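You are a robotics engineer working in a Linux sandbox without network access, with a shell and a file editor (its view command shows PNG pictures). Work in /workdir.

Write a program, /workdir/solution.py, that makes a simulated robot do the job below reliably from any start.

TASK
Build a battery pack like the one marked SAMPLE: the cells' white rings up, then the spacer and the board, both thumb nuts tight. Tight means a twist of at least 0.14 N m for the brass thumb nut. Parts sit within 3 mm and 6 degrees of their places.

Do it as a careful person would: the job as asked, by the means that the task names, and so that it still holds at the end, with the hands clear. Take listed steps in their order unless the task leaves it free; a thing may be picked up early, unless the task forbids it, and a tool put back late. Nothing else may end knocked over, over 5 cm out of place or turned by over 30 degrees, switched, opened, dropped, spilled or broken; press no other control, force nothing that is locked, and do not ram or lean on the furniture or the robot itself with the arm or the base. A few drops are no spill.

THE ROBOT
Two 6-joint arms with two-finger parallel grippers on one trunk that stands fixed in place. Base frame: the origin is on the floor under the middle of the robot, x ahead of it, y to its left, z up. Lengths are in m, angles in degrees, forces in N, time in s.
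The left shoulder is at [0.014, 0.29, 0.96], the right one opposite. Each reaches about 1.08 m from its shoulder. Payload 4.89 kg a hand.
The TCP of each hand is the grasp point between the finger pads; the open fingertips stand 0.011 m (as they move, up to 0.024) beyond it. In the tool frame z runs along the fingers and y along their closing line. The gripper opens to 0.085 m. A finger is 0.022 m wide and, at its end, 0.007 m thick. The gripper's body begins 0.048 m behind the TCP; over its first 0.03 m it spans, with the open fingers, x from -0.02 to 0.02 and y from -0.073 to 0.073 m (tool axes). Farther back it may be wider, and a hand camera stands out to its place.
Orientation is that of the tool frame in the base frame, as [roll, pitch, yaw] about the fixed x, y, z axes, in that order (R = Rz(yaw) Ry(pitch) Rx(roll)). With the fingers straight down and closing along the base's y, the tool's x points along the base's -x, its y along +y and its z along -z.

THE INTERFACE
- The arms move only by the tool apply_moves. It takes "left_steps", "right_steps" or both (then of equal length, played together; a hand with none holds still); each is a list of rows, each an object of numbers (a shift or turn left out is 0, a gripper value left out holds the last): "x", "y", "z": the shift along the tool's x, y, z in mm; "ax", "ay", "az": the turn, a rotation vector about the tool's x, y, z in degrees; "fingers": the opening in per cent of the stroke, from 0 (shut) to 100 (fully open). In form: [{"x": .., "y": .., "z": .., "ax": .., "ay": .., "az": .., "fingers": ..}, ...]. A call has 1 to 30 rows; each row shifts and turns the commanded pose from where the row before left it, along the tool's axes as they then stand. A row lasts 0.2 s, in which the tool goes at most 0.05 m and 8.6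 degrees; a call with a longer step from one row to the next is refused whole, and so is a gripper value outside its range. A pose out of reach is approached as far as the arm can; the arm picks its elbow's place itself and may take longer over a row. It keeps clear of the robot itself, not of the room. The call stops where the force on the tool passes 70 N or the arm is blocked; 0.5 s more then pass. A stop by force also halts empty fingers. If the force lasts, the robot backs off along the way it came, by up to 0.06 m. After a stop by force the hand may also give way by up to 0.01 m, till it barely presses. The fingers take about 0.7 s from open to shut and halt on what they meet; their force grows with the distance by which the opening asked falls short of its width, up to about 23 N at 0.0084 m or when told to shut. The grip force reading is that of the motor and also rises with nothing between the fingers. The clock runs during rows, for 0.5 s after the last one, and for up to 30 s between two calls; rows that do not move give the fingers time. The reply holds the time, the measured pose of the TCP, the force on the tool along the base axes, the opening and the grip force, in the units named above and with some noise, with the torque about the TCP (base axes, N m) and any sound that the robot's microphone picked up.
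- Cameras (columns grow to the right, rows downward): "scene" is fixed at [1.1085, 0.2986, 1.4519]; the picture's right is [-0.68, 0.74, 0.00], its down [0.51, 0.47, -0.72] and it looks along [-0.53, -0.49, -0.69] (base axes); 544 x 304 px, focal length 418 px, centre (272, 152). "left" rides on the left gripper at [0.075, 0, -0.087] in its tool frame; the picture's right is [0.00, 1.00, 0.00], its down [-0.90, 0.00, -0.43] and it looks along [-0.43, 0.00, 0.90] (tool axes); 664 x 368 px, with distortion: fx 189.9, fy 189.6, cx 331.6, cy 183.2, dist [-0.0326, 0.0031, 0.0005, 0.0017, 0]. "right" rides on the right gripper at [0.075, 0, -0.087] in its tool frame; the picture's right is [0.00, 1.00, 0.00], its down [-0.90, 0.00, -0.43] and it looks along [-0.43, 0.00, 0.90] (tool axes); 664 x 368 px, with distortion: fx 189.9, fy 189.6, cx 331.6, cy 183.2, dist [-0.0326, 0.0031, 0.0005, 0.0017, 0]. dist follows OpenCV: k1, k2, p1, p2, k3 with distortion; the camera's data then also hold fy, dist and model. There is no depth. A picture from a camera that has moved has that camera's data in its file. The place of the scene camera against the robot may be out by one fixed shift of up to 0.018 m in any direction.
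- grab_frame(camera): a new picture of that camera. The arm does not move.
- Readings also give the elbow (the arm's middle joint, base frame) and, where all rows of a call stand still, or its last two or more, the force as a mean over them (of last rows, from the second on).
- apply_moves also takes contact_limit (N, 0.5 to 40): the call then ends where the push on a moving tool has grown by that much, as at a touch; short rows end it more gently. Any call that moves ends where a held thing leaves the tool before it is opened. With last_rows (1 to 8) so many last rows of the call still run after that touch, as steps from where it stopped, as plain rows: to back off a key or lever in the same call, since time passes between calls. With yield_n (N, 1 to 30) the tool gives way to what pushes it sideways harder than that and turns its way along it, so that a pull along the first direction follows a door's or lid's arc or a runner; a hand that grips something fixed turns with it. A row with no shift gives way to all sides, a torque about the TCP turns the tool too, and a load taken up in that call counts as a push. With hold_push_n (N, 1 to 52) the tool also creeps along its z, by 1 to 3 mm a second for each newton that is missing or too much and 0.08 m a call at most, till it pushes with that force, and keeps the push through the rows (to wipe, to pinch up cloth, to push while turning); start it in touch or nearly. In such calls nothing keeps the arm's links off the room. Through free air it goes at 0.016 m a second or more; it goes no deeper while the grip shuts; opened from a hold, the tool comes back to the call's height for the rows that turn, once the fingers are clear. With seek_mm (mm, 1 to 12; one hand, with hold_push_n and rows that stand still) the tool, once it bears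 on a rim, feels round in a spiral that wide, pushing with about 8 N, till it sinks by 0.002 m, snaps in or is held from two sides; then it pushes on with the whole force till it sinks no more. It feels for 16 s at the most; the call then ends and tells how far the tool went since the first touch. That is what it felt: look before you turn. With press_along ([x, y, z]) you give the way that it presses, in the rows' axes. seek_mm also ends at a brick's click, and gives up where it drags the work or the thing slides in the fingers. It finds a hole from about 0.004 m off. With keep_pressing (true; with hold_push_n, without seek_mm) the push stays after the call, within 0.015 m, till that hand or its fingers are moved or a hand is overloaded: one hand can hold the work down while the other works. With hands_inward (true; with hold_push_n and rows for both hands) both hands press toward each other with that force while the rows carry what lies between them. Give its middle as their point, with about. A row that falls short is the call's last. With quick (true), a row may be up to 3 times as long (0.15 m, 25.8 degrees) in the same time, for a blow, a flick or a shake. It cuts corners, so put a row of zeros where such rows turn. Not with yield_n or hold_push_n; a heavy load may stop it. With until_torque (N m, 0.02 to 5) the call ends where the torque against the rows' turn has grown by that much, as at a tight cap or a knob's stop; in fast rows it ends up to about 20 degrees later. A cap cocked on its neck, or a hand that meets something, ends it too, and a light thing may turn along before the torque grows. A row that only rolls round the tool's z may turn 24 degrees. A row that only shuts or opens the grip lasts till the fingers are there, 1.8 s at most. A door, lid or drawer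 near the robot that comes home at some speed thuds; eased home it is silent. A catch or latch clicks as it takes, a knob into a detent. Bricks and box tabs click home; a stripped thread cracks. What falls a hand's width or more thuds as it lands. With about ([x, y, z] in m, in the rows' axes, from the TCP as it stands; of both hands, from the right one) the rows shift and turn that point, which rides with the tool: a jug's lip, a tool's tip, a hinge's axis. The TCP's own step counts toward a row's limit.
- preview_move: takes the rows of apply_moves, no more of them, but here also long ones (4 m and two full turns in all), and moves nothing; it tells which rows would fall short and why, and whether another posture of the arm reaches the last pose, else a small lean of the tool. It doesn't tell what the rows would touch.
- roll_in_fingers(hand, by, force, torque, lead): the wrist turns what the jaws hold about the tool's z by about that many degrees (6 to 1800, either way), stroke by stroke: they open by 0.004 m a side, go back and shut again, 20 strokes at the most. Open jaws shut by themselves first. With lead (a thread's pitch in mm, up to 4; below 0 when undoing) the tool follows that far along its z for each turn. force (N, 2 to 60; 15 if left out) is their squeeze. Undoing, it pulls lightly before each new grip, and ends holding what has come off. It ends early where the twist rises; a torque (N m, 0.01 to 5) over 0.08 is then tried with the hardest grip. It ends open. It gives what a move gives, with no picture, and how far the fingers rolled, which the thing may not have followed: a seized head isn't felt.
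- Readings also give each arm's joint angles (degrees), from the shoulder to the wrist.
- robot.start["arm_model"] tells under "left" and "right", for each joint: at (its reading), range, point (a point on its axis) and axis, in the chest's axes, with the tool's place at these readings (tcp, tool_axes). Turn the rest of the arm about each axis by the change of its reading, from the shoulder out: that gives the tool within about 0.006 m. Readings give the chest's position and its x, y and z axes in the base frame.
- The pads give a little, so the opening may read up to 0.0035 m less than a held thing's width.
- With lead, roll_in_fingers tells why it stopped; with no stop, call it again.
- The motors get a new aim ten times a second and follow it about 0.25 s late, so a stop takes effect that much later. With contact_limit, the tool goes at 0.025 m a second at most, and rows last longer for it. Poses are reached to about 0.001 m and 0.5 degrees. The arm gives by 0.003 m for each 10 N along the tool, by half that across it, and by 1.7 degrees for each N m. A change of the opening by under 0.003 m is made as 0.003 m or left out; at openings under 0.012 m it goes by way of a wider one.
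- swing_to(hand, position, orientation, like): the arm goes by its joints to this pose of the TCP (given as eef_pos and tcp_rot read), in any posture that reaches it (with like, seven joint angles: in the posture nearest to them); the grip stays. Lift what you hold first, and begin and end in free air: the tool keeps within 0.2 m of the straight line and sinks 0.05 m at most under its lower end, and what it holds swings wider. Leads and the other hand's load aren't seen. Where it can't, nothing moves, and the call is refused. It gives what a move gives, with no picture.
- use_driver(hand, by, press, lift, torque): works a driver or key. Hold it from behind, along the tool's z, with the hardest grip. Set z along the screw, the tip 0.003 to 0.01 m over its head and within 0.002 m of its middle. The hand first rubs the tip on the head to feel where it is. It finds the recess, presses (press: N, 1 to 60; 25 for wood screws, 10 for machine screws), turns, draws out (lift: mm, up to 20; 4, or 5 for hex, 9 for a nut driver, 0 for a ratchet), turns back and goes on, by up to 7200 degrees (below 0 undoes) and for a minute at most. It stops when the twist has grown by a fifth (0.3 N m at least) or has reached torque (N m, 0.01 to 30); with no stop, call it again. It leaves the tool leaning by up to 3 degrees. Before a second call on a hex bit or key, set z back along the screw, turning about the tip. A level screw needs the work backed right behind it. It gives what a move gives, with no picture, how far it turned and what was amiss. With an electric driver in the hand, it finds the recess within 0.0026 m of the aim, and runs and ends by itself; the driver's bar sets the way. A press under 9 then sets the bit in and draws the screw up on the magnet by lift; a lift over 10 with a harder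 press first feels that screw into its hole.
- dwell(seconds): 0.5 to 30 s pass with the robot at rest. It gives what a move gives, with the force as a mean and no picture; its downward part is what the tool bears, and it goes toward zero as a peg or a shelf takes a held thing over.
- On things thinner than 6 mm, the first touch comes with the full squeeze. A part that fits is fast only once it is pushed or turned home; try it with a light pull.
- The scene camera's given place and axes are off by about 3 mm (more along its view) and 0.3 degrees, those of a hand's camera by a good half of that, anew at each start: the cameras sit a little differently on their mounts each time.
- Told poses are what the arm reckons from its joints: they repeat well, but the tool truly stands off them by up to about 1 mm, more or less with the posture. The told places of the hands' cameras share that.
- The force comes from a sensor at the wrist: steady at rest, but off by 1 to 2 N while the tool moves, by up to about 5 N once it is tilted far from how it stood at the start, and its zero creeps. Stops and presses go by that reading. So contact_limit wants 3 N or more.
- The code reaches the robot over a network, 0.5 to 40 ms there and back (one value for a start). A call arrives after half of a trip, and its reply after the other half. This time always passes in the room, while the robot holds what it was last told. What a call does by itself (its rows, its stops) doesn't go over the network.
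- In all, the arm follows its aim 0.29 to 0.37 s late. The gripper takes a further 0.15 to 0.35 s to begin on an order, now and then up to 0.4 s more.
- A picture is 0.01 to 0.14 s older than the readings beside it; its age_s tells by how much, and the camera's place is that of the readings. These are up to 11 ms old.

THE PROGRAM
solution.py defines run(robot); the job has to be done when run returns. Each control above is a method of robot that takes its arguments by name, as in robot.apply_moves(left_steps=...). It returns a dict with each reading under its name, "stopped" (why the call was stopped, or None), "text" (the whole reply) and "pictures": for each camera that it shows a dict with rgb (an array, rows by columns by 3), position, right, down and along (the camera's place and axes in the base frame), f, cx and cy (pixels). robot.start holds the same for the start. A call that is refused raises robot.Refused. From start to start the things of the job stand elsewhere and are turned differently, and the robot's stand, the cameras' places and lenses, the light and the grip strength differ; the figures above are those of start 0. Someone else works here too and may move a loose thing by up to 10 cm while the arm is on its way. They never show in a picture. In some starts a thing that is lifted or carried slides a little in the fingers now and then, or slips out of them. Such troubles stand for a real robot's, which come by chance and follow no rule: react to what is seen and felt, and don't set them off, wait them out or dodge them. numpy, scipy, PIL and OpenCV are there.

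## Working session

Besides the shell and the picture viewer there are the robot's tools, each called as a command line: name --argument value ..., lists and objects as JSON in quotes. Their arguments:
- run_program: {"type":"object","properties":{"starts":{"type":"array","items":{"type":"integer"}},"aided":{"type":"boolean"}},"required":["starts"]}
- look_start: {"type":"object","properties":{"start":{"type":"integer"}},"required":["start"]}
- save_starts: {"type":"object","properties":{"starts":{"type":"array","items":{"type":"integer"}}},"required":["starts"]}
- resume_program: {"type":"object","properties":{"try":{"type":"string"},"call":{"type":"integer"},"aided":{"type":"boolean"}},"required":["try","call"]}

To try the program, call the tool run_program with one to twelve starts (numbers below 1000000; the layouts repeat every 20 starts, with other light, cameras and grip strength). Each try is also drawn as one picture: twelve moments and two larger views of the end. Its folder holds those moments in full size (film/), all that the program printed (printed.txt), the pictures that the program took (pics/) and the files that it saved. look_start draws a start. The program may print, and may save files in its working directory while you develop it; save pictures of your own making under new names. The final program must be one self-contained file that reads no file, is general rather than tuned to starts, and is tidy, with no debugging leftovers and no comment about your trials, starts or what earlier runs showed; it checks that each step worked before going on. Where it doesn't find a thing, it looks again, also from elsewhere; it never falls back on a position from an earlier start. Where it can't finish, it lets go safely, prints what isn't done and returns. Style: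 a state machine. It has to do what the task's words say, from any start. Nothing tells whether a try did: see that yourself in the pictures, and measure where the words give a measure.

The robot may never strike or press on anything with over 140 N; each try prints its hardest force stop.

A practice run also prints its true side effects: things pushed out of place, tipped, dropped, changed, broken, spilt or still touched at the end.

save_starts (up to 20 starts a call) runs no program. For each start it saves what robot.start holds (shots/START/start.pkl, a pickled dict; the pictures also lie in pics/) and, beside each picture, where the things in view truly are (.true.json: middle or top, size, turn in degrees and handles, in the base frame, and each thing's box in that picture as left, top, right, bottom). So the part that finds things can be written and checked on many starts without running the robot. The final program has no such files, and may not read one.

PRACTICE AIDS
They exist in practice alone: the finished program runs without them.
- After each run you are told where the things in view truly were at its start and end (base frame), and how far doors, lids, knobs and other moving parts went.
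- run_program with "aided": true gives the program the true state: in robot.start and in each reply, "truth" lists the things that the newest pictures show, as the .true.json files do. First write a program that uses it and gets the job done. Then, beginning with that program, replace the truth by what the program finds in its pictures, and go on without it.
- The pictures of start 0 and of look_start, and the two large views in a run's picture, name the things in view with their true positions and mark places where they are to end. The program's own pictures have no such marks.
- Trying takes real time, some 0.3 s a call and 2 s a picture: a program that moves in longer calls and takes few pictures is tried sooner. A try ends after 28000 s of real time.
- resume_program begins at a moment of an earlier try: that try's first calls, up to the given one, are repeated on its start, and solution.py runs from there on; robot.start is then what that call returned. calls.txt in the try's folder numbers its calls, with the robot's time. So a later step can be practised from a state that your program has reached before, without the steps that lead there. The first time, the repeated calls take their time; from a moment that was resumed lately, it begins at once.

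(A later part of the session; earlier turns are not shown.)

```bash
cd /workdir; cat src/g_job.py
```

```text
# ---------------------------------------------------------------- the job

# Twists (N m): a nut is run down to RUN_DOWN and drawn up to DRAWN, or as far as the pads can get it.
# Each degree that it turns eases the other nut by EASING, which is drawn up again if it falls below AMPLE.
# LEEWAY is what a reading may be off by.
TIGHT, AMPLE, DRAWN, RUN_DOWN = 0.14, 0.2, 0.26, 0.3
EASING, LEEWAY = 0.0006, 0.02
THREAD_PITCH = 0.8
CELL_OVERLAP = 20 * MM
LEVEL = 2.5
MOST_SLIPS, MOST_SETBACKS, MOST_STEPS = 5, 20, 200

# Where a hand looks over the table from: x, y (outward), height (m) from the work board's middle, and lean.
STATIONS = ((-0.04, 0.16, 0.26, -10), (0.05, 0.22, 0.2, 4), (-0.05, 0.02, 0.19, 12), (0.1, 0.0, 0.19, -8),
            (-0.02, 0.4, 0.24, 0), (0.14, 0.3, 0.24, -15))
TABLE_HALF = (0.3, 0.52)


class Job:
    """The state machine. Each state does one step, checks it and returns the next state."""

    def __init__(self, robot):
        self.rig = Rig(robot)
        self.left, self.right = self.hands = self.rig.hands
        self.troubles = (Setback, robot.Refused)
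        self.room = self.site = None
        self.calibrated, self.mirages = {}, []
        self.twists, self.twists_wanted, self.visits = {}, {}, Counter()

    def carrier(self):
        return next((hand for hand in self.hands if hand.load), None)

    def next_seat(self):
        return next((seat for seat in SEATS if seat not in self.room.filled), None)

    def slack_nut(self):
        slack = (seat for seat in NUT_SEATS if self.twists.get(seat, 0) < self.twists_wanted.get(seat, AMPLE))
        return next(slack, None)

    def hand_at(self, seat):
        """The hand on the seat's side of the pack."""
        return self.left if seat.at[0] > 0 else self.right

    def hand_near(self, thing):
        return self.left if thing.at[1] > 0.1 else self.right

    # ---- getting about

    def travel(self, hand, goal, opening=STROKE, alone=True):
        if alone:
            self.park(hand.other)
        way = self.room.way(hand, goal)
        if way is None:
            raise Setback(f"the {hand.side} hand has no free way")
        hand.move(*way, opening=None if hand.load else opening, step=0.03 if hand.load else 0.04)

    def park(self, hand):
        place = self.room.bench @ shift(-0.06, 0.4 * hand.outward, 0.2) @ DOWN
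        if apart(hand.pose, place)[0] > 0.02:
            self.travel(hand, place, alone=False)

    def withdraw(self, hand):
        """Go straight up, over the height of the pack or as far as the arm reaches."""
        for height in (0.1, 0.07, 0.04):
            goal = self.room.raised(hand, hand.pose, height)
            if hand.reaches(goal):
                hand.move(goal, step=0.02)
                return

    def look_from(self, hand, tool):
        """A view from that pose, or from as near to it as the arm gets."""
        for back in np.arange(0, 0.21, 0.03):
            if hand.reaches(hand.drawn_in(tool, back)):
                self.travel(hand, hand.drawn_in(tool, back))
                return hand.look()
        raise Setback(f"the {hand.side} camera cannot get near enough")

    # ---- seeing

    def take_stock(self, views):
        """Find the things in the views; tells whether all that the job needs is surely there.

        A find counts less for each close look that has shown nothing at its place."""
        room, table = self.room, self.room.bench @ shift(0.05)
        held = [hand.load.shape for hand in self.hands if hand.load]
        room.loose = []
        for found in room.search(SAMPLE, views, table, TABLE_HALF, [])[::-1]:
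            plausible = room.sample is None or np.linalg.norm(found.pose[:3, 3] - room.sample.at) < 0.11
            if found.share > LIKELY and plausible:
                room.sample = Thing(PACK, found.pose)
        complete = room.sample is not None and (BASE in held or self.find_base(views, table))
        for part in (SPACER, BOARD, CELL, NUT):
            count = [seat.shape for seat in SEATS if seat not in room.filled].count(part) - held.count(part)
            found = room.search(part, views, table, TABLE_HALF, room.cover()) if count > 0 else []
            for each in found:
                each.share *= 0.8 ** sum(mirage.shape is part and np.linalg.norm(mirage.at - each.pose[:3, 3]) < 0.04
                                         for mirage in self.mirages)
            room.loose += [Thing(part, each.pose) for each in sorted(found, key=lambda each: -each.share)[:count]]
            complete &= sum(each.share > (SURE if part is NUT else LIKELY) for each in found) >= count
        return complete

    def find_base(self, views, table):
        """Look for the base where it was, else by the uppermost long part of the pack; tells whether it is found."""
        room = self.room
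        if room.base and self.track_base(views):
            return True
        self.site = None
        top = next((seat for seat in reversed(room.filled) if isinstance(seat.shape, Strip)), Thing(BASE, np.eye(4)))
        if top.shape is BASE:
            found = room.search(BASE, views, table, TABLE_HALF, [room.sample])
        else:
            plane = table @ top.pose @ shift(z=-top.shape.rest * MM)
            found = [each for view in views for each in find_part(top.shape, view, plane, TABLE_HALF, [room.sample])]
        for each in found:
            where = each.pose @ inv(top.pose)
            room.put_base(where if top.shape is BASE else flat(where[:3, 3], yaw_of(where)))
            if each.share > SURE and not room.filled or self.track_base(views, loosely=True):
                return True
        room.base = None
        return False

    def track_base(self, views, loosely=False):
        """Fit the base anew where it was; tells whether it is there."""
        room = self.room
        found = Fit(room.base.pose, 0.0, 0)
        if loosely or tilt_of(found.pose) > LEVEL:
            slack = (10, 10, 4, 0.1, 0.1, 8) if len(room.filled) > len(CUPS) else BASE.slack
            found = fit(BASE, views, found.pose, slack, cover=room.cover(room.base))
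        if tilt_of(found.pose) <= LEVEL:
            guess = flat(found.pose[:3, 3], yaw_of(found.pose))
            found = fit(BASE, views, guess, (6, 6, 2, 0.1, 0.1, 5), (8, 6, 4, 3, 2, 1.5), room.cover(room.base))
        if found.share < LIKELY or found.count < 12:
            return False
        room.put_base(found.pose)
        return True

    def confirm_base(self, views, loosely=False):
        if not self.track_base(views, loosely):
            raise Setback("the base is not where it was")

    def examine(self, hand, thing, yaw):
        """The thing as close views show it; how a nut leans shows only in a slanting one."""
        room, part = self.room, thing.shape
        over = flat([*thing.at[:2], room.bench[2, 3] + 0.125], yaw) @ DOWN
        side = np.sign(over[:3, 1] @ (hand.chain.points[0] - thing.at))
        offsets = [(0, -0.15), (-0.055, 0.07), (0, 0)] if part is NUT else [(-0.055, 0.055), (0, 0)]
        views = [self.look_from(hand, over @ shift(x, y * side)) for x, y in offsets]
        if part is BASE:
            self.confirm_base(views, loosely=True)
            return room.base
        cover, plane = room.cover(thing), flat([*thing.at[:2], room.bench[2, 3]], 0)
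        found = [part.study(each.pose, views, cover)
                 for each in room.search(part, views, plane, (0.03 + part.half[0] * 2 * MM,) * 2, cover)]
        found = [each for each in found if each.share > 0.6 and room.lift_of(part, each.pose) > -4.5 * MM]
        if not found:
            self.mirages.append(thing)
            raise Setback(f"the {part.name} is not where it was")
        best = max(found, key=lambda each: each.share - 3 * np.linalg.norm(each.pose[:3, 3] - thing.at))
        room.loose[room.loose.index(thing)] = seen = Thing(part, best.pose)
        return seen

    def gauge(self, hand, *seats):
        """How high over these seats their parts are, seen from the pack's side; infinite where none is seen."""
        room, heights = self.room, []
        middle, yaw = carry(room.base.pose, EZ * 0.045), yaw_of(room.base.pose) - 90
        view = self.look_from(hand, hand.facing(middle, 0.21, yaw, -12))
        self.confirm_base([view])
        for seat in seats:
            others = [room.base] + [other.moved(room.base.pose) for other in room.filled if other is not seat]
            fits = [fit(seat.shape, [view], room.base.pose @ shift(z=high * MM) @ seat.pose, (0.5, 0.5, 3, 1, 1, 0.5),
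                        (4, 3, 2, 1.5), others) for high in {0, seat.shape.home}]
            found = max(fits, key=lambda each: each.share)
            seen = found.share > DOUBTFUL and found.count > 15
            heights.append((inv(room.base.pose @ seat.pose) @ found.pose)[2, 3] if seen else np.inf)
        return heights

    def note_seat(self, hand, seat):
        """Look whether the seat has its part, and note that."""
        with self.room.supposing(seat):
            sits = -3 * MM < self.gauge(hand, seat)[0] < (seat.shape.home + 3) * MM
        if sits:
            self.room.filled.append(seat)
        return sits

    # ---- handling

    def can_get(self, thing, *ignored):
        others = self.room.things(thing, *ignored)
        return any(self.room.grip_for(hand, thing, others) is not None for hand in self.hands)

    def choose_grip(self, hands, thing):
        others = self.room.around() if thing.shape is BASE else self.room.things(thing)
        for by_end, hand in itertools.product((False, True), hands):
            tool = self.room.grip_for(hand, thing, others, by_end)
            if tool is not None:
                return hand, tool
        raise Setback(f"no hand can get at the {thing.shape.name}")

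    def pick_up(self, hands, thing):
        """Look closely, grip and lift; gives the hand that holds the thing."""
        room, part = self.room, thing.shape
        for _ in range(3):
            hand, tool = self.choose_grip(hands, thing)
            before, thing = thing, self.examine(hand, thing, hand.stance(tool)[6])
            if np.linalg.norm(thing.at - before.at) < 0.02 and self.choose_grip(hands, thing)[0] is hand:
                break
        hand, tool = self.choose_grip([hand], thing)
        hover = next((high for high in (0.09, 0.065) if hand.reaches(shift(z=high) @ tool)), 0.04)
        self.travel(hand, shift(z=hover) @ tool, part.width * MM + JAW_MARGIN)
        room.failed_grips.append(tool)
        hand.feel(shift(z=0.025) @ tool)
        hand.settle(shift(z=max(0.025, hand.pose[2, 3] - tool[2, 3])) @ tool)
        if hand.feel(tool, step=0.002) > 4 * MM:
            raise Setback(f"the fingers met something on their way to the {part.name}")
        if hand.reading("ft_force")[2] > 2.5:
            hand.move(shift(z=0.7 * MM) @ hand.pose)
        hand.take(thing)
        if part is BASE:
            room.base = None
        else:
            room.loose.remove(thing)
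        hand.move(shift(z=0.025) @ hand.pose, step=0.008)
        hand.look()
        room.failed_grips.pop()
        return hand

    def set_down(self, hand, places):
        """Lay the load on the first of the places at which that can be done."""
        room, part = self.room, hand.load.shape
        places, things = list(itertools.islice(places, 12)), room.things()
        yaws = range(0, 360, 90 if part is NUT else 180)
        as_held = DOWN @ pose(axes=hand.load.pose[:3, :3])
        for lie, place in itertools.product(part.lies() + [as_held], places):
            laid = [Thing(part, place @ turn(EZ, yaw) @ lie) for yaw in yaws]
            laid = [thing.moved(shift(z=place[2, 3] - thing.skin[:, 2].min())) for thing in laid]
            for thing in sorted(laid, key=lambda each: apart(each.pose @ inv(hand.load.pose), hand.pose)[1]):
                tool = thing.pose @ inv(hand.load.pose)
                if (room.tip_height(tool, hand.opening) > -part.fall * MM
                        and room.clearance(tool, hand.opening + JAW_MARGIN, things) > 4 * MM
                        and hand.reaches(shift(z=0.02) @ tool, tool)):
                    self.travel(hand, shift(z=0.02) @ tool)
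                    hand.look()
                    short = hand.feel(shift(z=-6 * MM) @ thing.pose @ inv(hand.load.pose), step=0.002)
                    if short > (10.5 + part.fall) * MM:
                        raise Setback(f"the {part.name} met something on its way down")
                    thing = hand.load.moved(hand.pose)
                    hand.release(JAW_MARGIN)
                    room.put_base(thing.pose) if part is BASE else room.loose.append(thing)
                    self.withdraw(hand)
                    return
        raise Setback(f"there is no room to put the {part.name} down")

    def lay_aside(self, hand, *keep_clear):
        """Put the load on a free spot of the work board."""
        room = self.room
        self.set_down(hand, room.spots(hand.load.shape, hand.pose[:3, 3], room.things() + list(keep_clear)))

    def unload(self, hand):
        """Put any load on a free spot, or else lower it onto whatever is under it."""
        with contextlib.suppress(*self.troubles):
            if hand.load:
                self.lay_aside(hand)
        if hand.load:
            hand.feel(shift(z=-self.room.heights(hand.load.moved(hand.pose).skin).min()) @ hand.pose)

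    def run_down(self, hand, tool):
        """Roll the nut between the jaws down its thread till it resists."""
        self.twists.clear()
        for _ in range(4):
            stopped = hand.roll(1800, lead=THREAD_PITCH, torque=RUN_DOWN)
            hand.settle(tool)
            if stopped:
                return

    def draw_up(self, hand, seat):
        """Wring the nut between the jaws till it turns no further; gives the twist that it is known to bear.

        Where the pads slip early it is gripped anew, less often each time that the hand comes back to it."""
        borne, slips = self.twists.get(seat, 0), self.visits[seat]
        self.visits[seat] += 1
        for _ in range(8 + MOST_SLIPS):
            twists, ended = hand.wring(DRAWN)
            # The nut can have turned only in an unbroken run of steps under load.
            runs = [len(list(steps)) for loaded, steps in itertools.groupby(twists > twists.max() / 2) if loaded]
            turned = WRING_STEP * (max(runs) if ended else len(twists))
            self.twists = {nut: known - EASING * turned for nut, known in self.twists.items()}
            borne, slips = max(borne, twists.max()), slips + ended
            if ended and (borne >= AMPLE + LEEWAY or slips >= MOST_SLIPS):
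                return borne
        raise Setback("the nut does not get tight")

    def let_go(self, hand):
        """Open the hand and take it off whatever it is at."""
        if hand.opening < (SPACER.width + 2) * MM:
            hand.release()
        back = hand.pose @ shift(z=-0.04)
        if angle(hand.pose[:3, 2], -EZ) > 25 and hand.reaches(back):
            hand.move(back, step=0.02)

    # ---- states

    def find_work_board(self):
        grab = self.rig.robot.grab_frame
        pictures = {name: grab(camera=name)["pictures"][name] for name in ("scene", "left", "right")}
        views = [View(Camera(pictures["scene"]), pictures["scene"])]
        views += [View(hand.camera, pictures[hand.side], hand.pose, hand.opening) for hand in self.hands]
        stations = [(0.55, 0.15), (0.7, 0.2), (0.45, 0.3)]
        while (bench := find_bench(views, (0.65, 0.0), np.arange(0.6, 0.9, 0.01))) is None:
            if not stations:
                raise Setback("the work board is nowhere in sight")
            x, y = stations.pop(0)
            for hand in self.hands:
                hand.move(shift(x, y * hand.outward, 1.08) @ DOWN)
                views.append(hand.look())
        self.room = Room(fit_bench(views, bench))
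        return self.survey

    def survey(self):
        """Look over the table, from more and more places, till all that is still needed is found."""
        room, views, seat = self.room, [], self.next_seat()
        for x, y, z, lean in STATIONS:
            for hand in self.hands:
                views.append(self.look_from(hand, room.bench @ shift(x, y * hand.outward, z) @ DOWN @ turn(EY, lean)))
            if not self.calibrated:
                room.bench = fit_bench(views, room.bench)
            if self.take_stock(views):
                break
            if len(views) == 2 and seat and self.site is not None and not self.carrier():
                if self.note_seat(self.right, seat) and self.take_stock(views):
                    break
        if room.sample is None or not (room.base or BASE in [hand.load.shape for hand in self.hands if hand.load]):
            raise Setback("the base or the sample is not to be seen")
        return self.calibrate if len(self.calibrated) < len(self.hands) else self.decide

    def calibrate(self):
        """Fit each camera's place on its hand to views of a green board from several sides."""
        room = self.room
        for hand in self.hands:
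            if hand in self.calibrated:
                continue
            boards = room.lying(BOARD) if hand is self.right else []
            part, thing = (BOARD, boards[0]) if boards else (SAMPLE, room.sample)
            middle = carry(thing.pose, EZ * part.origin * MM)
            views = [self.look_from(hand, hand.facing(middle, far, yaw, lean))
                     for yaw, far, lean in ((0, 0.22, -12), (0, 0.21, 24), (80, 0.21, 0), (-80, 0.21, 0))]
            slack, cover = (8, 8, 8, 1, 1, 4), room.cover(thing)
            rough = fit(part, views[1:2], thing.pose, slack, (10, 8, 6, 4), cover)
            found = fit(part, views, rough.pose, slack, (10, 8, 6, 4, 3, 2, 1.5, 1.5), cover, mount_slack=(5, 0.3))
            if found.share < 0.8:
                hand.camera.mount = hand.camera.told_mount.copy()
                raise Setback(f"the views of the {hand.side} camera do not agree")
            self.calibrated[hand] = views
        room.bench = fit_bench(sum(self.calibrated.values(), []), room.bench)
        return self.survey

    def decide(self):
        hand, seat = self.carrier(), self.next_seat()
        if hand and hand.load.shape is BASE:
            return self.set_base
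        if hand:
            part, held = hand.load.shape, hand.load.pose
            wanted = seat is not None and part is seat.shape and self.site is not None
            if not wanted or hand.failures > 2 or not part.well_held(held):
                return self.put_back
            return self.pass_cell if part is CELL and CELL.crosswise(held) else self.seat_part
        if self.site is None:
            return self.choose_site
        if seat:
            return self.fetch_part
        return self.tighten_nut if self.slack_nut() else self.inspect

    def choose_site(self):
        """Build where the base stands if both hands can work there; else move it, or clear a place for it."""
        room = self.room
        base = self.examine(self.hand_near(room.base), room.base, 0).pose
        fit_to_build = tilt_of(base) <= LEVEL and abs(wrap(yaw_of(base) - yaw_of(room.bench) - 90, 180)) < 25
        if len(room.filled) > len(CUPS) or fit_to_build and room.suits(base, self.hands, room.loose):
            self.site = base
        elif room.site(self.hands, room.loose) is not None:
            self.pick_up((self.right, self.left), room.base)
        else:
            site = room.site(self.hands, [])
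            blockers = [thing for thing in room.loose if site is not None and room.hinders(thing, site, self.hands)]
            if not blockers:
                raise Setback("there is no room to build the pack")
            self.lay_aside(self.pick_up((self.right, self.left), blockers[0]), Thing(PACK, site))
        return self.decide

    def set_base(self):
        room, hand = self.room, self.carrier()
        site = room.site(self.hands, room.loose)
        if site is None or hand.failures > 2:
            return self.put_back
        self.set_down(hand, [site])
        base = self.examine(hand, room.base, 0).pose
        if tilt_of(base) <= LEVEL and np.linalg.norm(base[:3, 3] - site[:3, 3]) < 8 * MM:
            self.site = base
        return self.decide

    def put_back(self):
        self.lay_aside(self.carrier())
        return self.decide

    def fetch_part(self):
        """Pick up the next part; if it is hemmed in, clear away what is beside it, or draw it out by its end."""
        seat = self.next_seat()
        part = seat.shape
        first = self.hand_at(seat) if part is NUT else self.left if part is CELL else self.right
        side = -first.outward if part is NUT else 1
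        if not any(map(self.can_get, self.room.lying(part))):
            for thing in self.room.lying(part):
                self.examine(self.hand_near(thing), thing, 0)
        things = sorted(self.room.lying(part), key=lambda thing: thing.at[1] * side)
        if not things:
            raise Setback(f"no {part.name} is to be seen")
        for thing in things:
            if self.can_get(thing):
                hand = self.pick_up((first, first.other), thing)
                unsure = part is NUT and self.room.could_lean(carry(hand.pose, hand.load.at))
                return self.put_back if unsure else self.decide
        for thing, blocker in itertools.product(things, self.room.loose):
            if blocker is not thing and self.can_get(thing, blocker) and self.can_get(blocker):
                self.lay_aside(self.pick_up((first, first.other), blocker), Thing(ELBOW_ROOM, pose(thing.at)))
                return self.decide
        self.pick_up((first, first.other), things[0])
        return self.put_back

    def pass_cell(self):
        """The other hand takes the cell by its ring, along the fingers."""
        room, giver = self.room, self.carrier()
        taker = giver.other

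        def grip_on(cell):
            tip = CELL.end * MM - CELL_OVERLAP + fingertip(CELL.width * MM)
            return frame(carry(cell, EZ * tip), -cell[:3, 2], -EZ)

        for height, x in itertools.product((0.13, 0.16, 0.19), (-0.02, -0.05, 0.02)):
            cell = frame(carry(room.bench, (x, 0, height)), (0, taker.outward, 1), (0, giver.outward, 1))
            offered = cell @ inv(frame(giver.load.at, giver.load.pose[:3, 2], -EZ))
            poses = ((giver, offered), (taker, grip_on(cell)))
            if all(hand.reaches(tool) and room.clearance(tool, 0.06, room.things()) > 0.02 for hand, tool in poses):
                break
        else:
            raise Setback("there is no room to pass the cell over")
        self.travel(giver, offered)
        giver.look()
        cell = giver.load.moved(giver.pose)
        self.travel(taker, grip_on(cell.pose) @ shift(z=-0.045), 0.06, alone=False)
        found = fit(CELL, [taker.look()], cell.pose, (2.5, 2.5, 2, 1, 1, 0.1), (6, 4, 3, 2, 1.5),
                    [Thing(hand_front(giver.opening), giver.pose)])
        if found.share > DOUBTFUL:
            cell = Thing(CELL, found.pose)
        tool = grip_on(cell.pose)
        taker.move(tool @ shift(z=-0.03), opening=0.036)
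        if taker.feel(tool) > 4 * MM:
            raise Setback("the fingers met something on their way to the cell")
        taker.take(cell)
        giver.release(0.02)
        giver.move(giver.pose @ shift(z=-0.05), step=0.02)
        self.park(giver)
        return self.decide

    def seat_part(self):
        room, hand, seat = self.room, self.carrier(), self.next_seat()
        part = seat.shape
        flipped = (hand.pose @ hand.load.pose)[:3, 0] @ room.base.pose[:3, 0] < 0
        yaw = {CELL: 0, NUT: -90}.get(part, 180 * flipped)

        def goal(height):
            return room.base.pose @ shift(z=height * MM) @ seat.pose @ turn(EZ, yaw) @ inv(hand.load.pose)

        def height():
            return (inv(goal(0) @ hand.load.pose) @ hand.pose @ hand.load.pose)[2, 3] / MM

        high = STUD_TOP + 9 - seat.skin[:, 2].min() / MM
        views = []
        for aside in (0.06, 0.12, -0.06) if part.round else (0.1, 0.14):
            views.append(self.look_from(hand, pose(aside * room.base.pose[:3, 1]) @ goal(high + 25)))
            if self.track_base(views):
                break
        else:
            raise Setback("the base is not where it was")
        if part is NUT and NUT.roughness(views[-1].tool @ hand.load.pose, views[-1]) > 0.2:
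            return self.put_back
        self.travel(hand, goal(high))
        if high > part.mouth + 12:
            hand.feel(goal(part.mouth + 6))
        views.append(hand.look())
        self.confirm_base(views)
        hand.settle(goal(part.mouth + 3))
        hand.feel(goal(part.home), step=0.002)
        seek, home = False, min(part.home + 4.5, (part.home + part.mouth) / 2)
        for _ in range(5):
            before = height()
            hand.press(part.push, 3, **({"seek_mm": 3} if seek else {}))
            sinking = before - height() > 2.5
            if height() < home and not sinking:
                break
            seek = not (seek or sinking)
        else:
            hand.move(shift(z=(high - height()) * MM) @ hand.pose, step=0.004)
            raise Setback(f"the {part.name} does not go home")
        hand.release()
        self.withdraw(hand)
        if not self.note_seat(hand, seat):
            raise Setback(f"the {part.name} does not sit in its place")
        return self.decide

    def tighten_nut(self):
        """One hand holds the pack by its far end, the other runs the nut down and draws it up."""
        room, seat = self.room, self.slack_nut()
        driver = self.hand_at(seat)
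        holder = driver.other
        [high] = self.gauge(holder, seat)
        if high > NUT.mouth * MM:
            room.filled.remove(seat)
            raise Setback("the nut is not on its stud")
        steady = room.steadying_grip(holder, room.base.pose, room.around())
        if steady is None:
            raise Setback("the pack cannot be held for tightening")
        self.travel(holder, shift(z=0.06) @ steady, SPACER.width * MM + 2 * JAW_MARGIN)
        if holder.feel(steady) > 4 * MM:
            raise Setback("the fingers met something on their way to the pack")
        holder.grip(0)
        if not holder.holds(SPACER):
            raise Setback("the hand has missed the pack")

        def on_nut(height):
            tip = height + (NUT.wheel[0] + 2.5) * MM + fingertip(NUT.width * MM)
            return room.base.pose @ seat.pose @ flat((0, 0, tip), -90) @ DOWN

        self.travel(driver, on_nut(0.035), 0.06, alone=False)
        view = driver.look()
        view.blinds.append(Thing(hand_body(round(holder.opening, 3)), holder.pose))
        self.confirm_base([view])
        driver.settle(on_nut(0.02))
        driver.grip(NUT.width * MM + JAW_MARGIN)
        if driver.feel(on_nut(0), step=0.002) > 4 * MM:
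            raise Setback("the fingers met something on their way to the nut")
        if high > 1.5 * MM:
            self.run_down(driver, on_nut(0))
        borne = self.draw_up(driver, seat)
        self.withdraw(driver)
        self.park(driver)
        holder.release(2 * JAW_MARGIN)
        self.withdraw(holder)
        if self.gauge(holder, seat)[0] > 2 * MM:
            raise Setback("the nut is not down on the board")
        self.twists[seat], self.twists_wanted[seat] = borne, min(AMPLE, borne - LEEWAY)
        return self.decide

    def inspect(self):
        twists = [self.twists[seat] for seat in NUT_SEATS]
        if min(twists) < TIGHT + LEEWAY or np.abs(self.gauge(self.right, *SEATS[len(CUPS) + 1:])).max() > 2.5 * MM:
            self.twists.clear()
            self.visits.clear()
            raise Setback("the board and the nuts are not down and tight")
        for hand in self.hands:
            self.park(hand)
        print(f"The pack is built; its nuts bear {twists[0]:.2f} and {twists[1]:.2f} N m.")
        return None

    def recover(self):
        """Get the hands clear, keeping what they carry, and look at everything again."""
        if self.room is None:
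            return self.find_work_board
        for hand in sorted(self.hands, key=lambda each: each.load is not None):
            hand.failures += 1
            if not hand.load:
                self.let_go(hand)
            self.withdraw(hand)
        return self.survey

    def give_up(self):
        """Put down what is held, get clear and tell what is left to do."""
        for hand in self.hands if self.room else ():
            for step in (self.unload, self.let_go, self.withdraw):
                with contextlib.suppress(*self.troubles):
                    step(hand)
        filled = self.room.filled if self.room else []
        missing = [seat.shape.name for seat in SEATS if seat not in filled]
        slack = sum(self.twists.get(seat, 0) < TIGHT for seat in NUT_SEATS)
        print(f"Not done. Still to be put in: {', '.join(missing) or 'nothing'}. Nuts not known to be tight: {slack}.")


def run(robot):
    job = Job(robot)
    state, setbacks = job.find_work_board, 0
    for _ in range(MOST_STEPS):
        try:
            state = state()
        except job.troubles as trouble:
            print(f"Setback in {state.__name__}: {trouble}")
            state, setbacks = job.recover, setbacks + 1
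        if state is None:
            return
        if setbacks > MOST_SETBACKS:
            break
    job.give_up()
```

```bash
cd /workdir; cat src/e_arm.py; ls; ls tries 2>/dev/null | tail -15
```

```text
# ---------------------------------------------------------------- arms

STROKE = 0.085
SAFE_ELBOW, SAFE_WRIST = 14, 15.5
ROW_TURN = 8.0

# Strokes on a nut (degrees): a step, the knurl's period and the wrist's way to either side.
WRING_STEP, KNURL, WRING_HALF = 5, 30, 65


class Setback(Exception):
    """A step did not work out; the state machine decides how to go on."""


class Chain:
    """The joints of one arm, to tell beforehand where it reaches."""

    def __init__(self, model, chest, tool):
        self.used = [i for i, axis in enumerate(model["axis"]) if np.linalg.norm(axis) > 0.5]
        self.zero = np.radians(model["at"])[self.used]
        self.limits = np.radians(model["range"])[self.used]
        self.limits[2, 0] = np.radians(SAFE_ELBOW)
        self.points = carry(chest, model["point"])[self.used]
        self.axes = unit(np.array(model["axis"])[self.used] @ chest[:3, :3].T)
        self.tool = tool

    def forward(self, joints):
        """The tool's pose and its rates by each joint."""
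        turns = Rotation.from_rotvec(self.axes * (joints - self.zero)[:, None]).as_matrix()
        links = [np.eye(4)]
        for rotation, point in zip(turns, self.points):
            links.append(links[-1] @ pose(point - rotation @ point, rotation))
        tool = links[-1] @ self.tool
        axes = np.array([link[:3, :3] @ axis for link, axis in zip(links, self.axes)])
        points = np.array([carry(link, point) for link, point in zip(links, self.points)])
        return tool, np.vstack([np.cross(axes, tool[:3, 3] - points).T, axes.T])

    def spare(self, joints):
        """How far (degrees) the joints are from their limits and the wrist from being too straight."""
        bend = abs(wrap(np.degrees(joints[4]), 180))
        to_limits = np.minimum(joints - self.limits[:, 0], self.limits[:, 1] - joints)
        return min(np.degrees(to_limits).min(), bend - SAFE_WRIST)

    def follow(self, joints, path):
        """The joints at the end of the path, or None where the arm cannot follow it."""
        least = min(2.0, self.spare(joints) - 0.5)
        for goal in path:
            for _ in range(8):
                tool, rates = self.forward(joints)
                miss = np.r_[goal[:3, 3] - tool[:3, 3], untwist(goal @ inv(tool))[3:]]
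                if np.abs(miss).max() < 1e-3:
                    break
                step = np.linalg.solve(rates.T @ rates + 1e-6 * np.eye(6), rates.T @ miss)
                joints = joints + step / max(1.0, np.abs(step).max() / 0.4)
            else:
                return None
            if self.spare(joints) < least:
                return None
        return joints


class Rig:
    """The robot with its newest readings."""

    def __init__(self, robot):
        self.robot, self.readings = robot, robot.start
        self.left, self.right = Hand(self, "left"), Hand(self, "right")
        self.left.other, self.right.other = self.right, self.left
        self.hands = (self.left, self.right)

    def call(self, control, **arguments):
        self.readings = getattr(self.robot, control)(**arguments)
        return self.readings


class Hand:
    """One arm with its gripper and camera.

    load is what it holds, in the tool frame; failures counts the setbacks with that load."""

    def __init__(self, rig, side):
        self.rig, self.side, self.other = rig, side, None
        self.load = self.gripped = None
        self.failures = 0
        self.outward = 1 if side == "left" else -1
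        start = rig.readings
        chest = pose(start["chest position"], np.array(start["chest axes"]).T)
        self.chain = Chain(start["arm_model"][side], chest, self.pose)
        self.camera = Camera(start["pictures"][side], self.pose)

    def reading(self, name):
        return np.array(self.rig.readings[f"{self.side}_{name}"], float)

    @property
    def pose(self):
        rotation = Rotation.from_euler("xyz", self.reading("tcp_rot"), degrees=True)
        return pose(self.reading("eef_pos"), rotation.as_matrix())

    @property
    def opening(self):
        return float(self.reading("grip_width"))

    @property
    def joints(self):
        return np.radians(self.reading("joint angles"))[self.chain.used]

    def stance(self, tool):
        """Position, lean (rotation vector, degrees) and yaw of a tool pose; the yaw is wound as the wrist winds."""
        axis = np.cross(-EZ, tool[:3, 2])
        lean = unit(axis) * angle(-EZ, tool[:3, 2])
        yaw = yaw_of(inv(twist(np.r_[0, 0, 0, np.radians(lean)])) @ tool @ DOWN)
        reach = tool[:3, 3] - 0.24 * tool[:3, 2] - self.chain.points[0]
        bearing = np.degrees(np.arctan2(reach[1], reach[0])) + 9 * self.outward
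        return np.r_[tool[:3, 3], lean, bearing + wrap(yaw - bearing)]

    def drawn_in(self, tool, distance):
        """The tool pose, shifted level towards the shoulder."""
        return pose(unit((self.chain.points[0] - tool[:3, 3]) * (1, 1, 0)) * distance) @ tool

    def line(self, start, goal, step=0.04, swing=ROW_TURN):
        """Poses from start to goal, the TCP going straight."""
        a, b = self.stance(start), self.stance(goal)
        distance, lean, yaw = map(np.linalg.norm, np.split(b - a, (3, 6)))
        count = int(np.ceil(max(1, distance / step, (lean + yaw) / swing)))
        return [twist(np.r_[s[:3], np.radians(s[3:6])]) @ turn(EZ, s[6]) @ DOWN
                for s in np.linspace(a, b, count + 1)[1:]]

    def reaches(self, *goals):
        """Whether the arm can go through these poses, one after the other, from where it is."""
        joints, at = self.joints, self.pose
        for goal in goals:
            joints, at = self.chain.follow(joints, self.line(at, goal, 0.15, 30)), goal
            if joints is None:
                return False
        return True

    def play(self, rows, **options):
        """Run rows; tells whether a touch has ended them. Any other stop is a setback."""
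        for first in range(0, len(rows), 30):
            steps = {self.side + "_steps": rows[first:first + 30]}
            stopped = self.rig.call("apply_moves", **steps, **options)["stopped"]
            for hand in self.rig.hands:
                hand.check_load()
            if stopped and not options:
                raise Setback(f"the {self.side} arm was {stopped}")
            if stopped:
                return True
        return False

    def check_load(self):
        if self.load and not self.holds(self.load.shape):
            name, self.load = self.load.shape.name, None
            raise Setback(f"the {name} has left the {self.side} hand")

    def holds(self, part):
        return -4 < self.opening / MM - part.width < 2.5

    def rows(self, path):
        steps = [untwist(inv(a) @ b) for a, b in zip([self.pose] + path, path)]
        names = ("x", "y", "z", "ax", "ay", "az")
        return [dict(zip(names, np.r_[step[:3] / MM, np.degrees(step[3:])].tolist())) for step in steps]

    def move(self, *goals, opening=None, step=0.04, **options):
        """Go straight through the goals, setting the opening on the way."""
        path = []
        for goal in goals:
            at = path[-1] if path else self.pose
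            if goal is goals[-1] or max(apart(at, goal) / np.array([MM, 1])) > 1:
                path += self.line(at, goal, step)
        rows = self.rows(path)
        if opening is not None:
            rows[0]["fingers"] = 100 * min(opening / STROKE, 1.0)
        return self.play(rows, **options)

    def settle(self, goal):
        """Go to the goal and take out what the joints' friction leaves."""
        self.move(goal)
        for _ in range(5):
            miss = untwist(inv(self.pose) @ goal)
            if np.linalg.norm(miss[:2]) < 0.3 * MM and np.degrees(np.linalg.norm(miss[3:])) < 0.35:
                return
            self.move(self.pose @ twist(0.6 * miss))

    def feel(self, goal, step=0.004):
        """Go slowly to the goal or to a touch; gives the distance left."""
        self.move(goal, step=step, contact_limit=5)
        return apart(self.pose, goal)[0]

    def press(self, force, seconds, **options):
        """Push straight down."""
        self.play([{}] * int(seconds / 0.2), hold_push_n=force, press_along=(-self.pose[2, :3]).tolist(), **options)

    def roll(self, degrees, **options):
        """Turn what is between the jaws; tells why that has ended early, if it has."""
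        return self.rig.call("roll_in_fingers", hand=self.side, by=degrees, **options)["stopped"]

    def wring(self, torque):
        """One slow stroke on the nut between the open jaws, till it bears that torque or the pads ride over its knurl.

        Gives the twist after each step, read at rest (it reads too high in motion), and whether it ended so."""
        start, opening = self.pose, self.opening
        self.move(start @ turn(EZ, -WRING_HALF))
        self.play([{}, {}])
        zero, twists, ended = self.reading("wrist_torque"), [], False
        self.grip(0)
        if not self.holds(NUT):
            raise Setback(f"the {self.side} hand has missed the nut")
        while not ended and len(twists) * WRING_STEP < 2 * WRING_HALF:
            self.play([{"az": WRING_STEP / 2}] * 2)
            twists.append((zero - self.reading("wrist_torque")) @ self.pose[:3, 2])
            slips = max(twists[KNURL // WRING_STEP:], default=0) - twists[-1] > 0.1
            ended = twists[-1] >= torque or slips
        self.grip(opening)
        self.settle(start)
        return np.array(twists), ended

    def grip(self, opening):
        self.play([{"fingers": 100 * min(opening / STROKE, 1.0)}])

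    def take(self, thing):
        """Shut the jaws on the thing, which they centre."""
        self.grip(0)
        if not self.holds(thing.shape):
            raise Setback(f"the {self.side} hand has missed the {thing.shape.name}")
        held = inv(self.pose) @ thing.pose
        held[1, 3] = 0
        if thing.shape.round:
            held = squared(pose(held[:3, 3], frame(EZ, held[:3, 2] * (1, 0, 1), EY)[:3, :3]))
        elif abs(held[1, 2]) < 0.13:
            held = frame(held[:3, 3], held[:3, 2] * (1, 0, 1), held[:3, 0] * (1, 0, 1))
        self.load, self.gripped, self.failures = Thing(thing.shape, held), held, 0

    def release(self, margin=14 * MM):
        self.load = None
        self.grip(self.opening + margin)

    def look(self):
        """A picture from rest; what the hand holds is measured anew in it."""
        self.play([{}, {}])
        picture = self.rig.robot.grab_frame(camera=self.side)["pictures"][self.side]
        view = View(self.camera, picture, self.pose, self.opening)
        if self.load:
            self.measure_load(view)
            view.blinds.append(self.load.moved(view.tool))
        return view

    def measure_load(self, view):
        """Fit the load where it was gripped or, if it does not show there, where it may have slid to."""
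        part, guess, prior = self.load.shape, view.tool @ self.load.pose, view.tool @ self.gripped
        found = fit(part, [view], guess, (2.5, 0.6, 1.5, 0.5, 5, 0.5), (5, 4, 3, 2, 1.5), prior=prior)
        if found.share < SURE or apart(found.pose, guess)[0] > 1.5 * MM:
            slips = [turn(EY, swing) for swing in (0, -12, 12)]
            slips += [shift(side * x * MM) for x in (12, 24, 36, 48, 60) for side in (1, -1) if not part.round]
            fits = [fit(part, [view], guess @ slip, (6, 1, 6, 3, 12, 2), (14, 10, 7, 5, 3, 2, 1.5)) for slip in slips]
            slid = max(fits, key=lambda each: each.share)
            if slid.share > max(found.share + 0.04, DOUBTFUL):
                found, self.gripped = slid, inv(view.tool) @ slid.pose
        if found.share > DOUBTFUL:
            self.load = Thing(part, inv(view.tool) @ found.pose)

    def facing(self, target, distance, yaw=0.0, lean=0.0):
        """The tool pose at which the camera faces target from that far; with lean 25 it looks straight down."""
        tool = turn(EZ, yaw) @ DOWN @ turn(EY, lean)
        eye = tool @ self.camera.mount
        return pose(np.asarray(target) - distance * eye[:3, 2] - eye[:3, 3], tool[:3, :3])


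__pycache__
dev
final_031.py
final_037.py
final_041.py
final_045.py
pics
runs
shots
solution.py
src
src_016
src_023
src_026
src_027
src_030
src_031
src_031a
src_037
src_041
src_045
src_old
start0
truthtab.py
v
```

```bash
cd /workdir; ls runs | tail -20; ls runs/045_start6006; cat runs/045_start6006/printed.txt; wc -l runs/045_start6006/calls.txt; tail -150 runs/045_start6006/calls.txt | cut -c1-170; cat dev/t_res.py dev/x_e.py; cat dev/mock_tight.py
```

```text
041_start4013
041_start4015
041_start4016
041_start4018
041_start4019
043_start4007
044_start4007
045_start6000
045_start6001
045_start6002
045_start6003
045_start6006
045_start6007
045_start6009
045_start6012
045_start6014
045_start6016
045_start6017
045_start6018
047_start6006
calls.txt
film
film.png
pics
printed.txt
solution.py
Setback in tighten_nut: the right hand has missed the nut
Setback in tighten_nut: the right arm was stopped in row 2 (left hand): the force on the tool passed its limit at 79 N (the readings are from after the stop); the commanded pose is now the measured one
The pack is built; its nuts bear 0.18 and 0.23 N m.
809 runs/045_start6006/calls.txt
660 1406.3 s apply_moves
661 1407.4 s apply_moves
662 1408.5 s apply_moves
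663 1409.6 s apply_moves
664 1411.0 s apply_moves
665 1411.9 s apply_moves
666 1412.8 s apply_moves
667 1413.7 s apply_moves
668 1414.8 s apply_moves
669 1417.7 s apply_moves
670 1419.2 s apply_moves
671 1420.4 s apply_moves
672 1425.0 s apply_moves
673 1426.1 s apply_moves
674 1426.1 s grab_frame
675 1429.6 s apply_moves
676 1432.7 s apply_moves
677 1433.8 s apply_moves
678 1433.8 s grab_frame
679 1438.5 s apply_moves
680 1442.4 s apply_moves
681 1444.5 s apply_moves
682 1447.3 s apply_moves
683 1448.3 s apply_moves
684 1448.4 s grab_frame
685 1449.5 s apply_moves
686 1450.4 s apply_moves
687 1451.2 s apply_moves
688 1452.5 s apply_moves
689 1455.4 s apply_moves
690 1457.9 s apply_moves
691 1459.0 s apply_moves
692 1460.5 s apply_moves
693 1461.5 s apply_moves
694 1462.6 s apply_moves
695 1463.7 s apply_moves
696 1464.8 s apply_moves
697 1465.8 s apply_moves
698 1466.9 s apply_moves
699 1468.0 s apply_moves
700 1469.1 s apply_moves
701 1470.1 s apply_moves
702 1471.2 s apply_moves
703 1472.3 s apply_moves
704 1473.6 s apply_moves
705 1474.6 s apply_moves
706 1475.5 s apply_moves
707 1476.4 s apply_moves
708 1477.3 s apply_moves
709 1478.2 s apply_moves
710 1479.0 s apply_moves
711 1481.5 s apply_moves
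712 1482.6 s apply_moves
713 1483.9 s apply_moves
714 1484.9 s apply_moves
715 1486.0 s apply_moves
716 1487.1 s apply_moves
717 1488.2 s apply_moves
718 1489.2 s apply_moves
719 1490.3 s apply_moves
720 1491.4 s apply_moves
721 1492.5 s apply_moves
722 1493.5 s apply_moves
723 1494.6 s apply_moves
724 1495.7 s apply_moves
725 1496.8 s apply_moves
726 1498.0 s apply_moves
727 1498.9 s apply_moves
728 1499.8 s apply_moves
729 1500.7 s apply_moves
730 1501.5 s apply_moves
731 1502.6 s apply_moves
732 1505.3 s apply_moves
733 1506.6 s apply_moves
734 1507.9 s apply_moves
735 1512.2 s apply_moves
736 1513.3 s apply_moves
737 1513.3 s grab_frame
738 1516.8 s apply_moves
739 1520.0 s apply_moves
740 1521.0 s apply_moves
741 1521.1 s grab_frame
742 1526.0 s apply_moves
743 1529.9 s apply_moves
744 1531.3 s apply_moves
745 1534.3 s apply_moves
746 1535.3 s apply_moves
747 1535.4 s grab_frame
748 1536.5 s apply_moves
749 1537.4 s apply_moves
750 1538.3 s apply_moves
751 1539.1 s apply_moves
752 1540.0 s apply_moves
753 1540.9 s apply_moves
754 1542.2 s apply_moves
755 1545.0 s apply_moves
756 1547.5 s apply_moves
757 1548.6 s apply_moves
758 1550.1 s apply_moves
759 1551.2 s apply_moves
760 1552.3 s apply_moves
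761 1553.4 s apply_moves
762 1554.5 s apply_moves
763 1555.6 s apply_moves
764 1556.6 s apply_moves
765 1557.7 s apply_moves
766 1558.8 s apply_moves
767 1559.9 s apply_moves
768 1561.0 s apply_moves
769 1562.0 s apply_moves
770 1563.1 s apply_moves
771 1564.2 s apply_moves
772 1565.7 s apply_moves
773 1566.5 s apply_moves
774 1569.0 s apply_moves
775 1570.1 s apply_moves
776 1571.6 s apply_moves
777 1572.7 s apply_moves
778 1573.7 s apply_moves
779 1574.8 s apply_moves
780 1575.9 s apply_moves
781 1577.0 s apply_moves
782 1578.0 s apply_moves
783 1579.1 s apply_moves
784 1580.2 s apply_moves
785 1581.3 s apply_moves
786 1582.4 s apply_moves
787 1583.5 s apply_moves
788 1584.6 s apply_moves
789 1585.7 s apply_moves
790 1586.8 s apply_moves
791 1587.8 s apply_moves
792 1589.1 s apply_moves
793 1590.2 s apply_moves
794 1591.0 s apply_moves
795 1591.9 s apply_moves
796 1592.8 s apply_moves
797 1593.7 s apply_moves
798 1594.6 s apply_moves
799 1595.6 s apply_moves
800 1598.6 s apply_moves
801 1599.8 s apply_moves
802 1601.1 s apply_moves
803 1605.7 s apply_moves
804 1606.7 s apply_moves
805 1606.8 s grab_frame
806 1608.0 s apply_moves
807 1609.1 s apply_moves
808 1609.1 s grab_frame
809 1612.7 s apply_moves

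# ======== dev: set the job up in the middle of a try (resumed, aided)
import pickle as _pk, glob as _gl, json as _js
def _job(robot):
    T=[]
    for c in ('scene','right','left'): T+=robot.grab_frame(camera=c)['truth']
    g=lambda n:[t for t in T if t['name']==n][0]
    s=g('sample battery pack')
    def things(n): return [t for f in _gl.glob(f'/workdir/shots/{n}/pics/*.true.json') for t in _js.load(open(f))['things']]
    n=min(_STARTS,key=lambda n:min([np.linalg.norm(np.subtract(t['centre'],s['centre'])) for t in things(n) if t['name']==s['name']]+[9]))
    class Fake: Refused=robot.Refused; start=_pk.load(open(f'/workdir/shots/{n}/start.pkl','rb'))
    j=Job(Fake); j.rig.robot=robot; j.rig.call('dwell',seconds=.5)
    t=[t for t in things(n) if t['name']=='pack work board'][0]
    j.room=room=Room(flat([*t['centre'][:2],.748],t['yaw']+90)); room.sample=Thing(PACK,flat([*s['centre'][:2],.748],s['yaw']))
    def base(*a,**k):
        T=robot.grab_frame(camera='scene')['truth']; b=[t for t in T if t['name']=='pack base'] or [g('pack base')]
        room.put_base(flat([*b[0]['centre'][:2],.748],b[0]['yaw']))
    base(); room.filled=list(SEATS); j.site=room.base.pose
    j.gauge=lambda h,*s:(base(),[0.0]*len(s))[1]; j.confirm_base=base
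    return j
_STARTS=[6006]
def _ny(h):
    r=h.rig.robot.grab_frame(camera='scene')['truth']; m=[t for t in r if 'nut' in t['name'] and np.linalg.norm(np.array(t['centre'])[:2]-h.pose[:2,3])<.02]
    if not m:
        r=h.rig.robot.grab_frame(camera=h.side)['truth']; m=[t for t in r if 'nut' in t['name']]
    return min(m,key=lambda t:np.linalg.norm(np.array(t['centre'])[:2]-h.pose[:2,3]))['yaw']
_run0=run
def run(robot):
    if robot.start['time_s']<100: return _run0(robot)
    _experiment(_job(robot))
def _experiment(j):
    def probe(h,seat):
        h.play([{}]*3); z=h.reading('wrist_torque'); y=_ny(h); h.grip(0); out=[]
        for i in range(8):
            h.play([{'az':2}]*2); t=(z-h.reading('wrist_torque'))@h.pose[:3,2]
            out.append(f"{t:.2f}[{wrap(y-_ny(h)):.0f}]")
            if t>.24: break
        print(h.side,'opening',h.opening,'twist[nut turned]:',*out); h.grip(.0332); return .3
    j.draw_up=probe; j.tighten_nut(); j.tighten_nut()
# offline check of the tightening logic on a model of pads and nuts
import sys; sys.path.insert(0,'/workdir')
import numpy as np, solution as S
from collections import Counter
def trial(cap,slope,seed):
    r=np.random.default_rng(seed); T=[0.05,0.2]; n=Counter()
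    class H:
        def __init__(s,i): s.i=i
        def wring(s,torque):
            n['strokes']+=1; tw=[]; ended=False; ph=r.uniform(-18,5); z=r.normal(0,.008); c=cap*r.uniform(.72,1.05)
            while not ended and len(tw)*5<130:
                hold=c*(1-((ph%36)/36)**1.3) if ph>=0 else .3*c
                d=5*np.clip((hold-T[s.i])/.06+.3,0,.85); ph+=5-d
                T[s.i]+=slope*d; T[1-s.i]-=.4*slope*d
                tw.append(min(hold,T[s.i])+z+r.normal(0,.011))
                ended=tw[-1]>=torque or max(tw[6:],default=0)-tw[-1]>.1
            return np.array(tw),ended
    j=S.Job.__new__(S.Job); j.twists,j.twists_wanted,j.visits={},{},Counter()
    while n['visits']<80:
        seat=j.slack_nut()
        if seat is None:
            if min(j.twists.values())>=S.TIGHT+S.LEEWAY: break
            j.twists.clear(); j.visits.clear(); n['redo']+=1; continue
        n['visits']+=1
        try: b=j.draw_up(H(S.NUT_SEATS.index(seat)),seat)
        except S.Setback: n['setback']+=1; continue
        j.twists[seat],j.twists_wanted[seat]=b,min(S.AMPLE,b-S.LEEWAY)
    return min(T),min(j.twists.values(),default=0),n['visits'],n['strokes'],n['redo'],n['setback']
for cap in (.19,.22,.25,.3,.4):
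    for slope in (.0008,.0015):
        a=np.array([trial(cap,slope,s) for s in range(150)])
        print(cap,slope,'true min/mean',a[:,0].min().round(3),a[:,0].mean().round(3),'est',a[:,1].mean().round(3),'visits',a[:,2].mean().round(1),a[:,2].max(),'strokes',a[:,3].mean().round(1),'redo',a[:,4].mean().round(2),'setb',a[:,5].mean().round(2))
```

```bash
cd /workdir; for r in 037 041 045; do for d in runs/${r}_*; do echo "$d $(tail -1 $d/calls.txt | cut -d' ' -f1,2) $(stat -c %y $d/solution.py | cut -c12-19) $(stat -c %y $d/printed.txt | cut -c12-19) $(tail -1 $d/printed.txt | cut -c30-)"; done; done; stat -c '%n %y' final_0*.py; ls runs/045_start6006/pics | grep png | tail -22 | tr '\n' ' '; timeout 100 python dev/mock_tight.py
```

```text
runs/037_start3000 701 1407.3 18:56:29 19:56:00 ear 0.24 and 0.24 N m.
runs/037_start3002 642 1311.2 18:56:02 19:49:09 ear 0.20 and 0.32 N m.
runs/037_start3003 738 1466.2 18:56:06 19:49:49 ear 0.33 and 0.23 N m.
runs/037_start3004 570 1276.4 18:56:55 19:51:48 ear 0.25 and 0.24 N m.
runs/037_start3006 726 1527.0 18:56:56 20:08:12 ear 0.21 and 0.24 N m.
runs/037_start3009 611 1295.8 18:55:59 19:46:44 ear 0.25 and 0.25 N m.
runs/037_start3010 725 1450.6 18:56:29 19:57:58 ear 0.21 and 0.19 N m.
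runs/037_start3012 691 1414.2 18:56:57 20:00:15 ear 0.29 and 0.25 N m.
runs/037_start3014 545 1188.1 18:56:31 19:46:30 ear 0.25 and 0.23 N m.
runs/037_start3016 626 1236.8 18:56:27 19:49:25 ear 0.22 and 0.25 N m.
runs/037_start3017 635 1345.8 18:56:57 19:51:47 ear 0.28 and 0.30 N m.
runs/037_start3018 594 1263.9 18:56:05 19:46:30 ear 0.25 and 0.24 N m.
runs/041_start4001 818 1673.3 20:53:03 22:06:43 ear 0.25 and 0.20 N m.
runs/041_start4003 621 1280.0 20:53:55 21:39:55 ear 0.28 and 0.30 N m.
runs/041_start4005 586 1231.0 20:53:54 21:38:59 ear 0.30 and 0.33 N m.
runs/041_start4007 603 1385.2 20:53:30 21:51:55 ear 0.14 and 0.21 N m.
runs/041_start4008 567 1215.9 20:53:03 21:40:18 ear 0.25 and 0.22 N m.
runs/041_start4010 670 1351.6 20:53:29 21:44:08 ear 0.25 and 0.27 N m.
runs/041_start4011 625 1303.5 20:53:24 21:39:39 ear 0.27 and 0.29 N m.
runs/041_start4013 577 1213.7 20:52:54 21:36:27 ear 0.26 and 0.27 N m.
runs/041_start4015 605 1209.0 20:53:01 21:36:13 ear 0.28 and 0.29 N m.
runs/041_start4016 585 1230.9 20:53:30 21:40:48 ear 0.16 and 0.27 N m.
runs/041_start4018 901 1876.7 20:53:55 22:12:06 ear 0.26 and 0.19 N m.
runs/041_start4019 643 1350.2 20:53:39 21:44:01 ear 0.23 and 0.33 N m.
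runs/045_start6000 594 1249.3 00:23:13 01:02:07 ear 0.22 and 0.27 N m.
runs/045_start6001 876 1685.2 00:23:01 01:24:54 ear 0.23 and 0.22 N m.
runs/045_start6002 636 1331.2 00:23:01 01:02:37 ear 0.27 and 0.27 N m.
runs/045_start6003 650 1361.8 00:23:23 01:07:52 ear 0.25 and 0.20 N m.
runs/045_start6006 809 1612.7 00:23:22 01:18:52 ear 0.18 and 0.23 N m.
runs/045_start6007 692 1423.5 00:23:01 01:05:35 ear 0.31 and 0.25 N m.
runs/045_start6009 668 1372.3 00:23:23 01:07:18 ear 0.24 and 0.28 N m.
runs/045_start6012 638 1306.6 00:23:12 01:03:11 ear 0.26 and 0.31 N m.
runs/045_start6014 553 1236.7 00:23:12 01:00:47 ear 0.26 and 0.25 N m.
runs/045_start6016 632 1328.7 00:23:13 01:01:46 ear 0.27 and 0.22 N m.
runs/045_start6017 622 1252.8 00:23:22 01:02:27 ear 0.25 and 0.34 N m.
runs/045_start6018 644 1247.3 00:23:01 01:00:29 ear 0.27 and 0.27 N m.
final_031.py 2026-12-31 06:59:10.104091226 +0000
final_037.py 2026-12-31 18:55:03.830471027 +0000
final_041.py 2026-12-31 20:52:24.684776390 +0000
final_045.py 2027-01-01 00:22:36.617157526 +0000
462_left.png 465_left.png 471_right.png 501_left.png 505_right.png 509_left.png 515_right.png 564_left.png 568_right.png 572_left.png 578_right.png 662_left.png 666_right.png 672_left.png 731_right.png 735_left.png 741_right.png 795_left.png 799_right.png 805_left.png 864_right.png 867_right.png 0.19 0.0008 true min/mean 0.167 0.183 est 0.171 visits 18.4 80.0 strokes 59.8 redo 1.05 setb 0.0
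0.19 0.0015 true min/mean 0.173 0.188 est 0.172 visits 15.5 54.0 strokes 50.1 redo 0.73 setb 0.0
0.22 0.0008 true min/mean 0.172 0.196 est 0.187 visits 8.7 18.0 strokes 28.6 redo 0.05 setb 0.0
0.22 0.0015 true min/mean 0.171 0.202 est 0.19 visits 7.7 18.0 strokes 25.2 redo 0.03 setb 0.0
0.25 0.0008 true min/mean 0.19 0.209 est 0.207 visits 5.7 10.0 strokes 18.3 redo 0.0 setb 0.0
0.25 0.0015 true min/mean 0.187 0.211 est 0.208 visits 4.5 9.0 strokes 13.0 redo 0.0 setb 0.0
0.3 0.0008 true min/mean 0.196 0.216 est 0.214 visits 4.1 6.0 strokes 9.4 redo 0.0 setb 0.0
0.3 0.0015 true min/mean 0.182 0.215 est 0.216 visits 3.2 4.0 strokes 6.0 redo 0.0 setb 0.0
0.4 0.0008 true min/mean 0.203 0.226 est 0.219 visits 3.4 6.0 strokes 6.3 redo 0.0 setb 0.0
0.4 0.0015 true min/mean 0.181 0.213 est 0.216 visits 2.3 4.0 strokes 3.5 redo 0.0 setb 0.0
```

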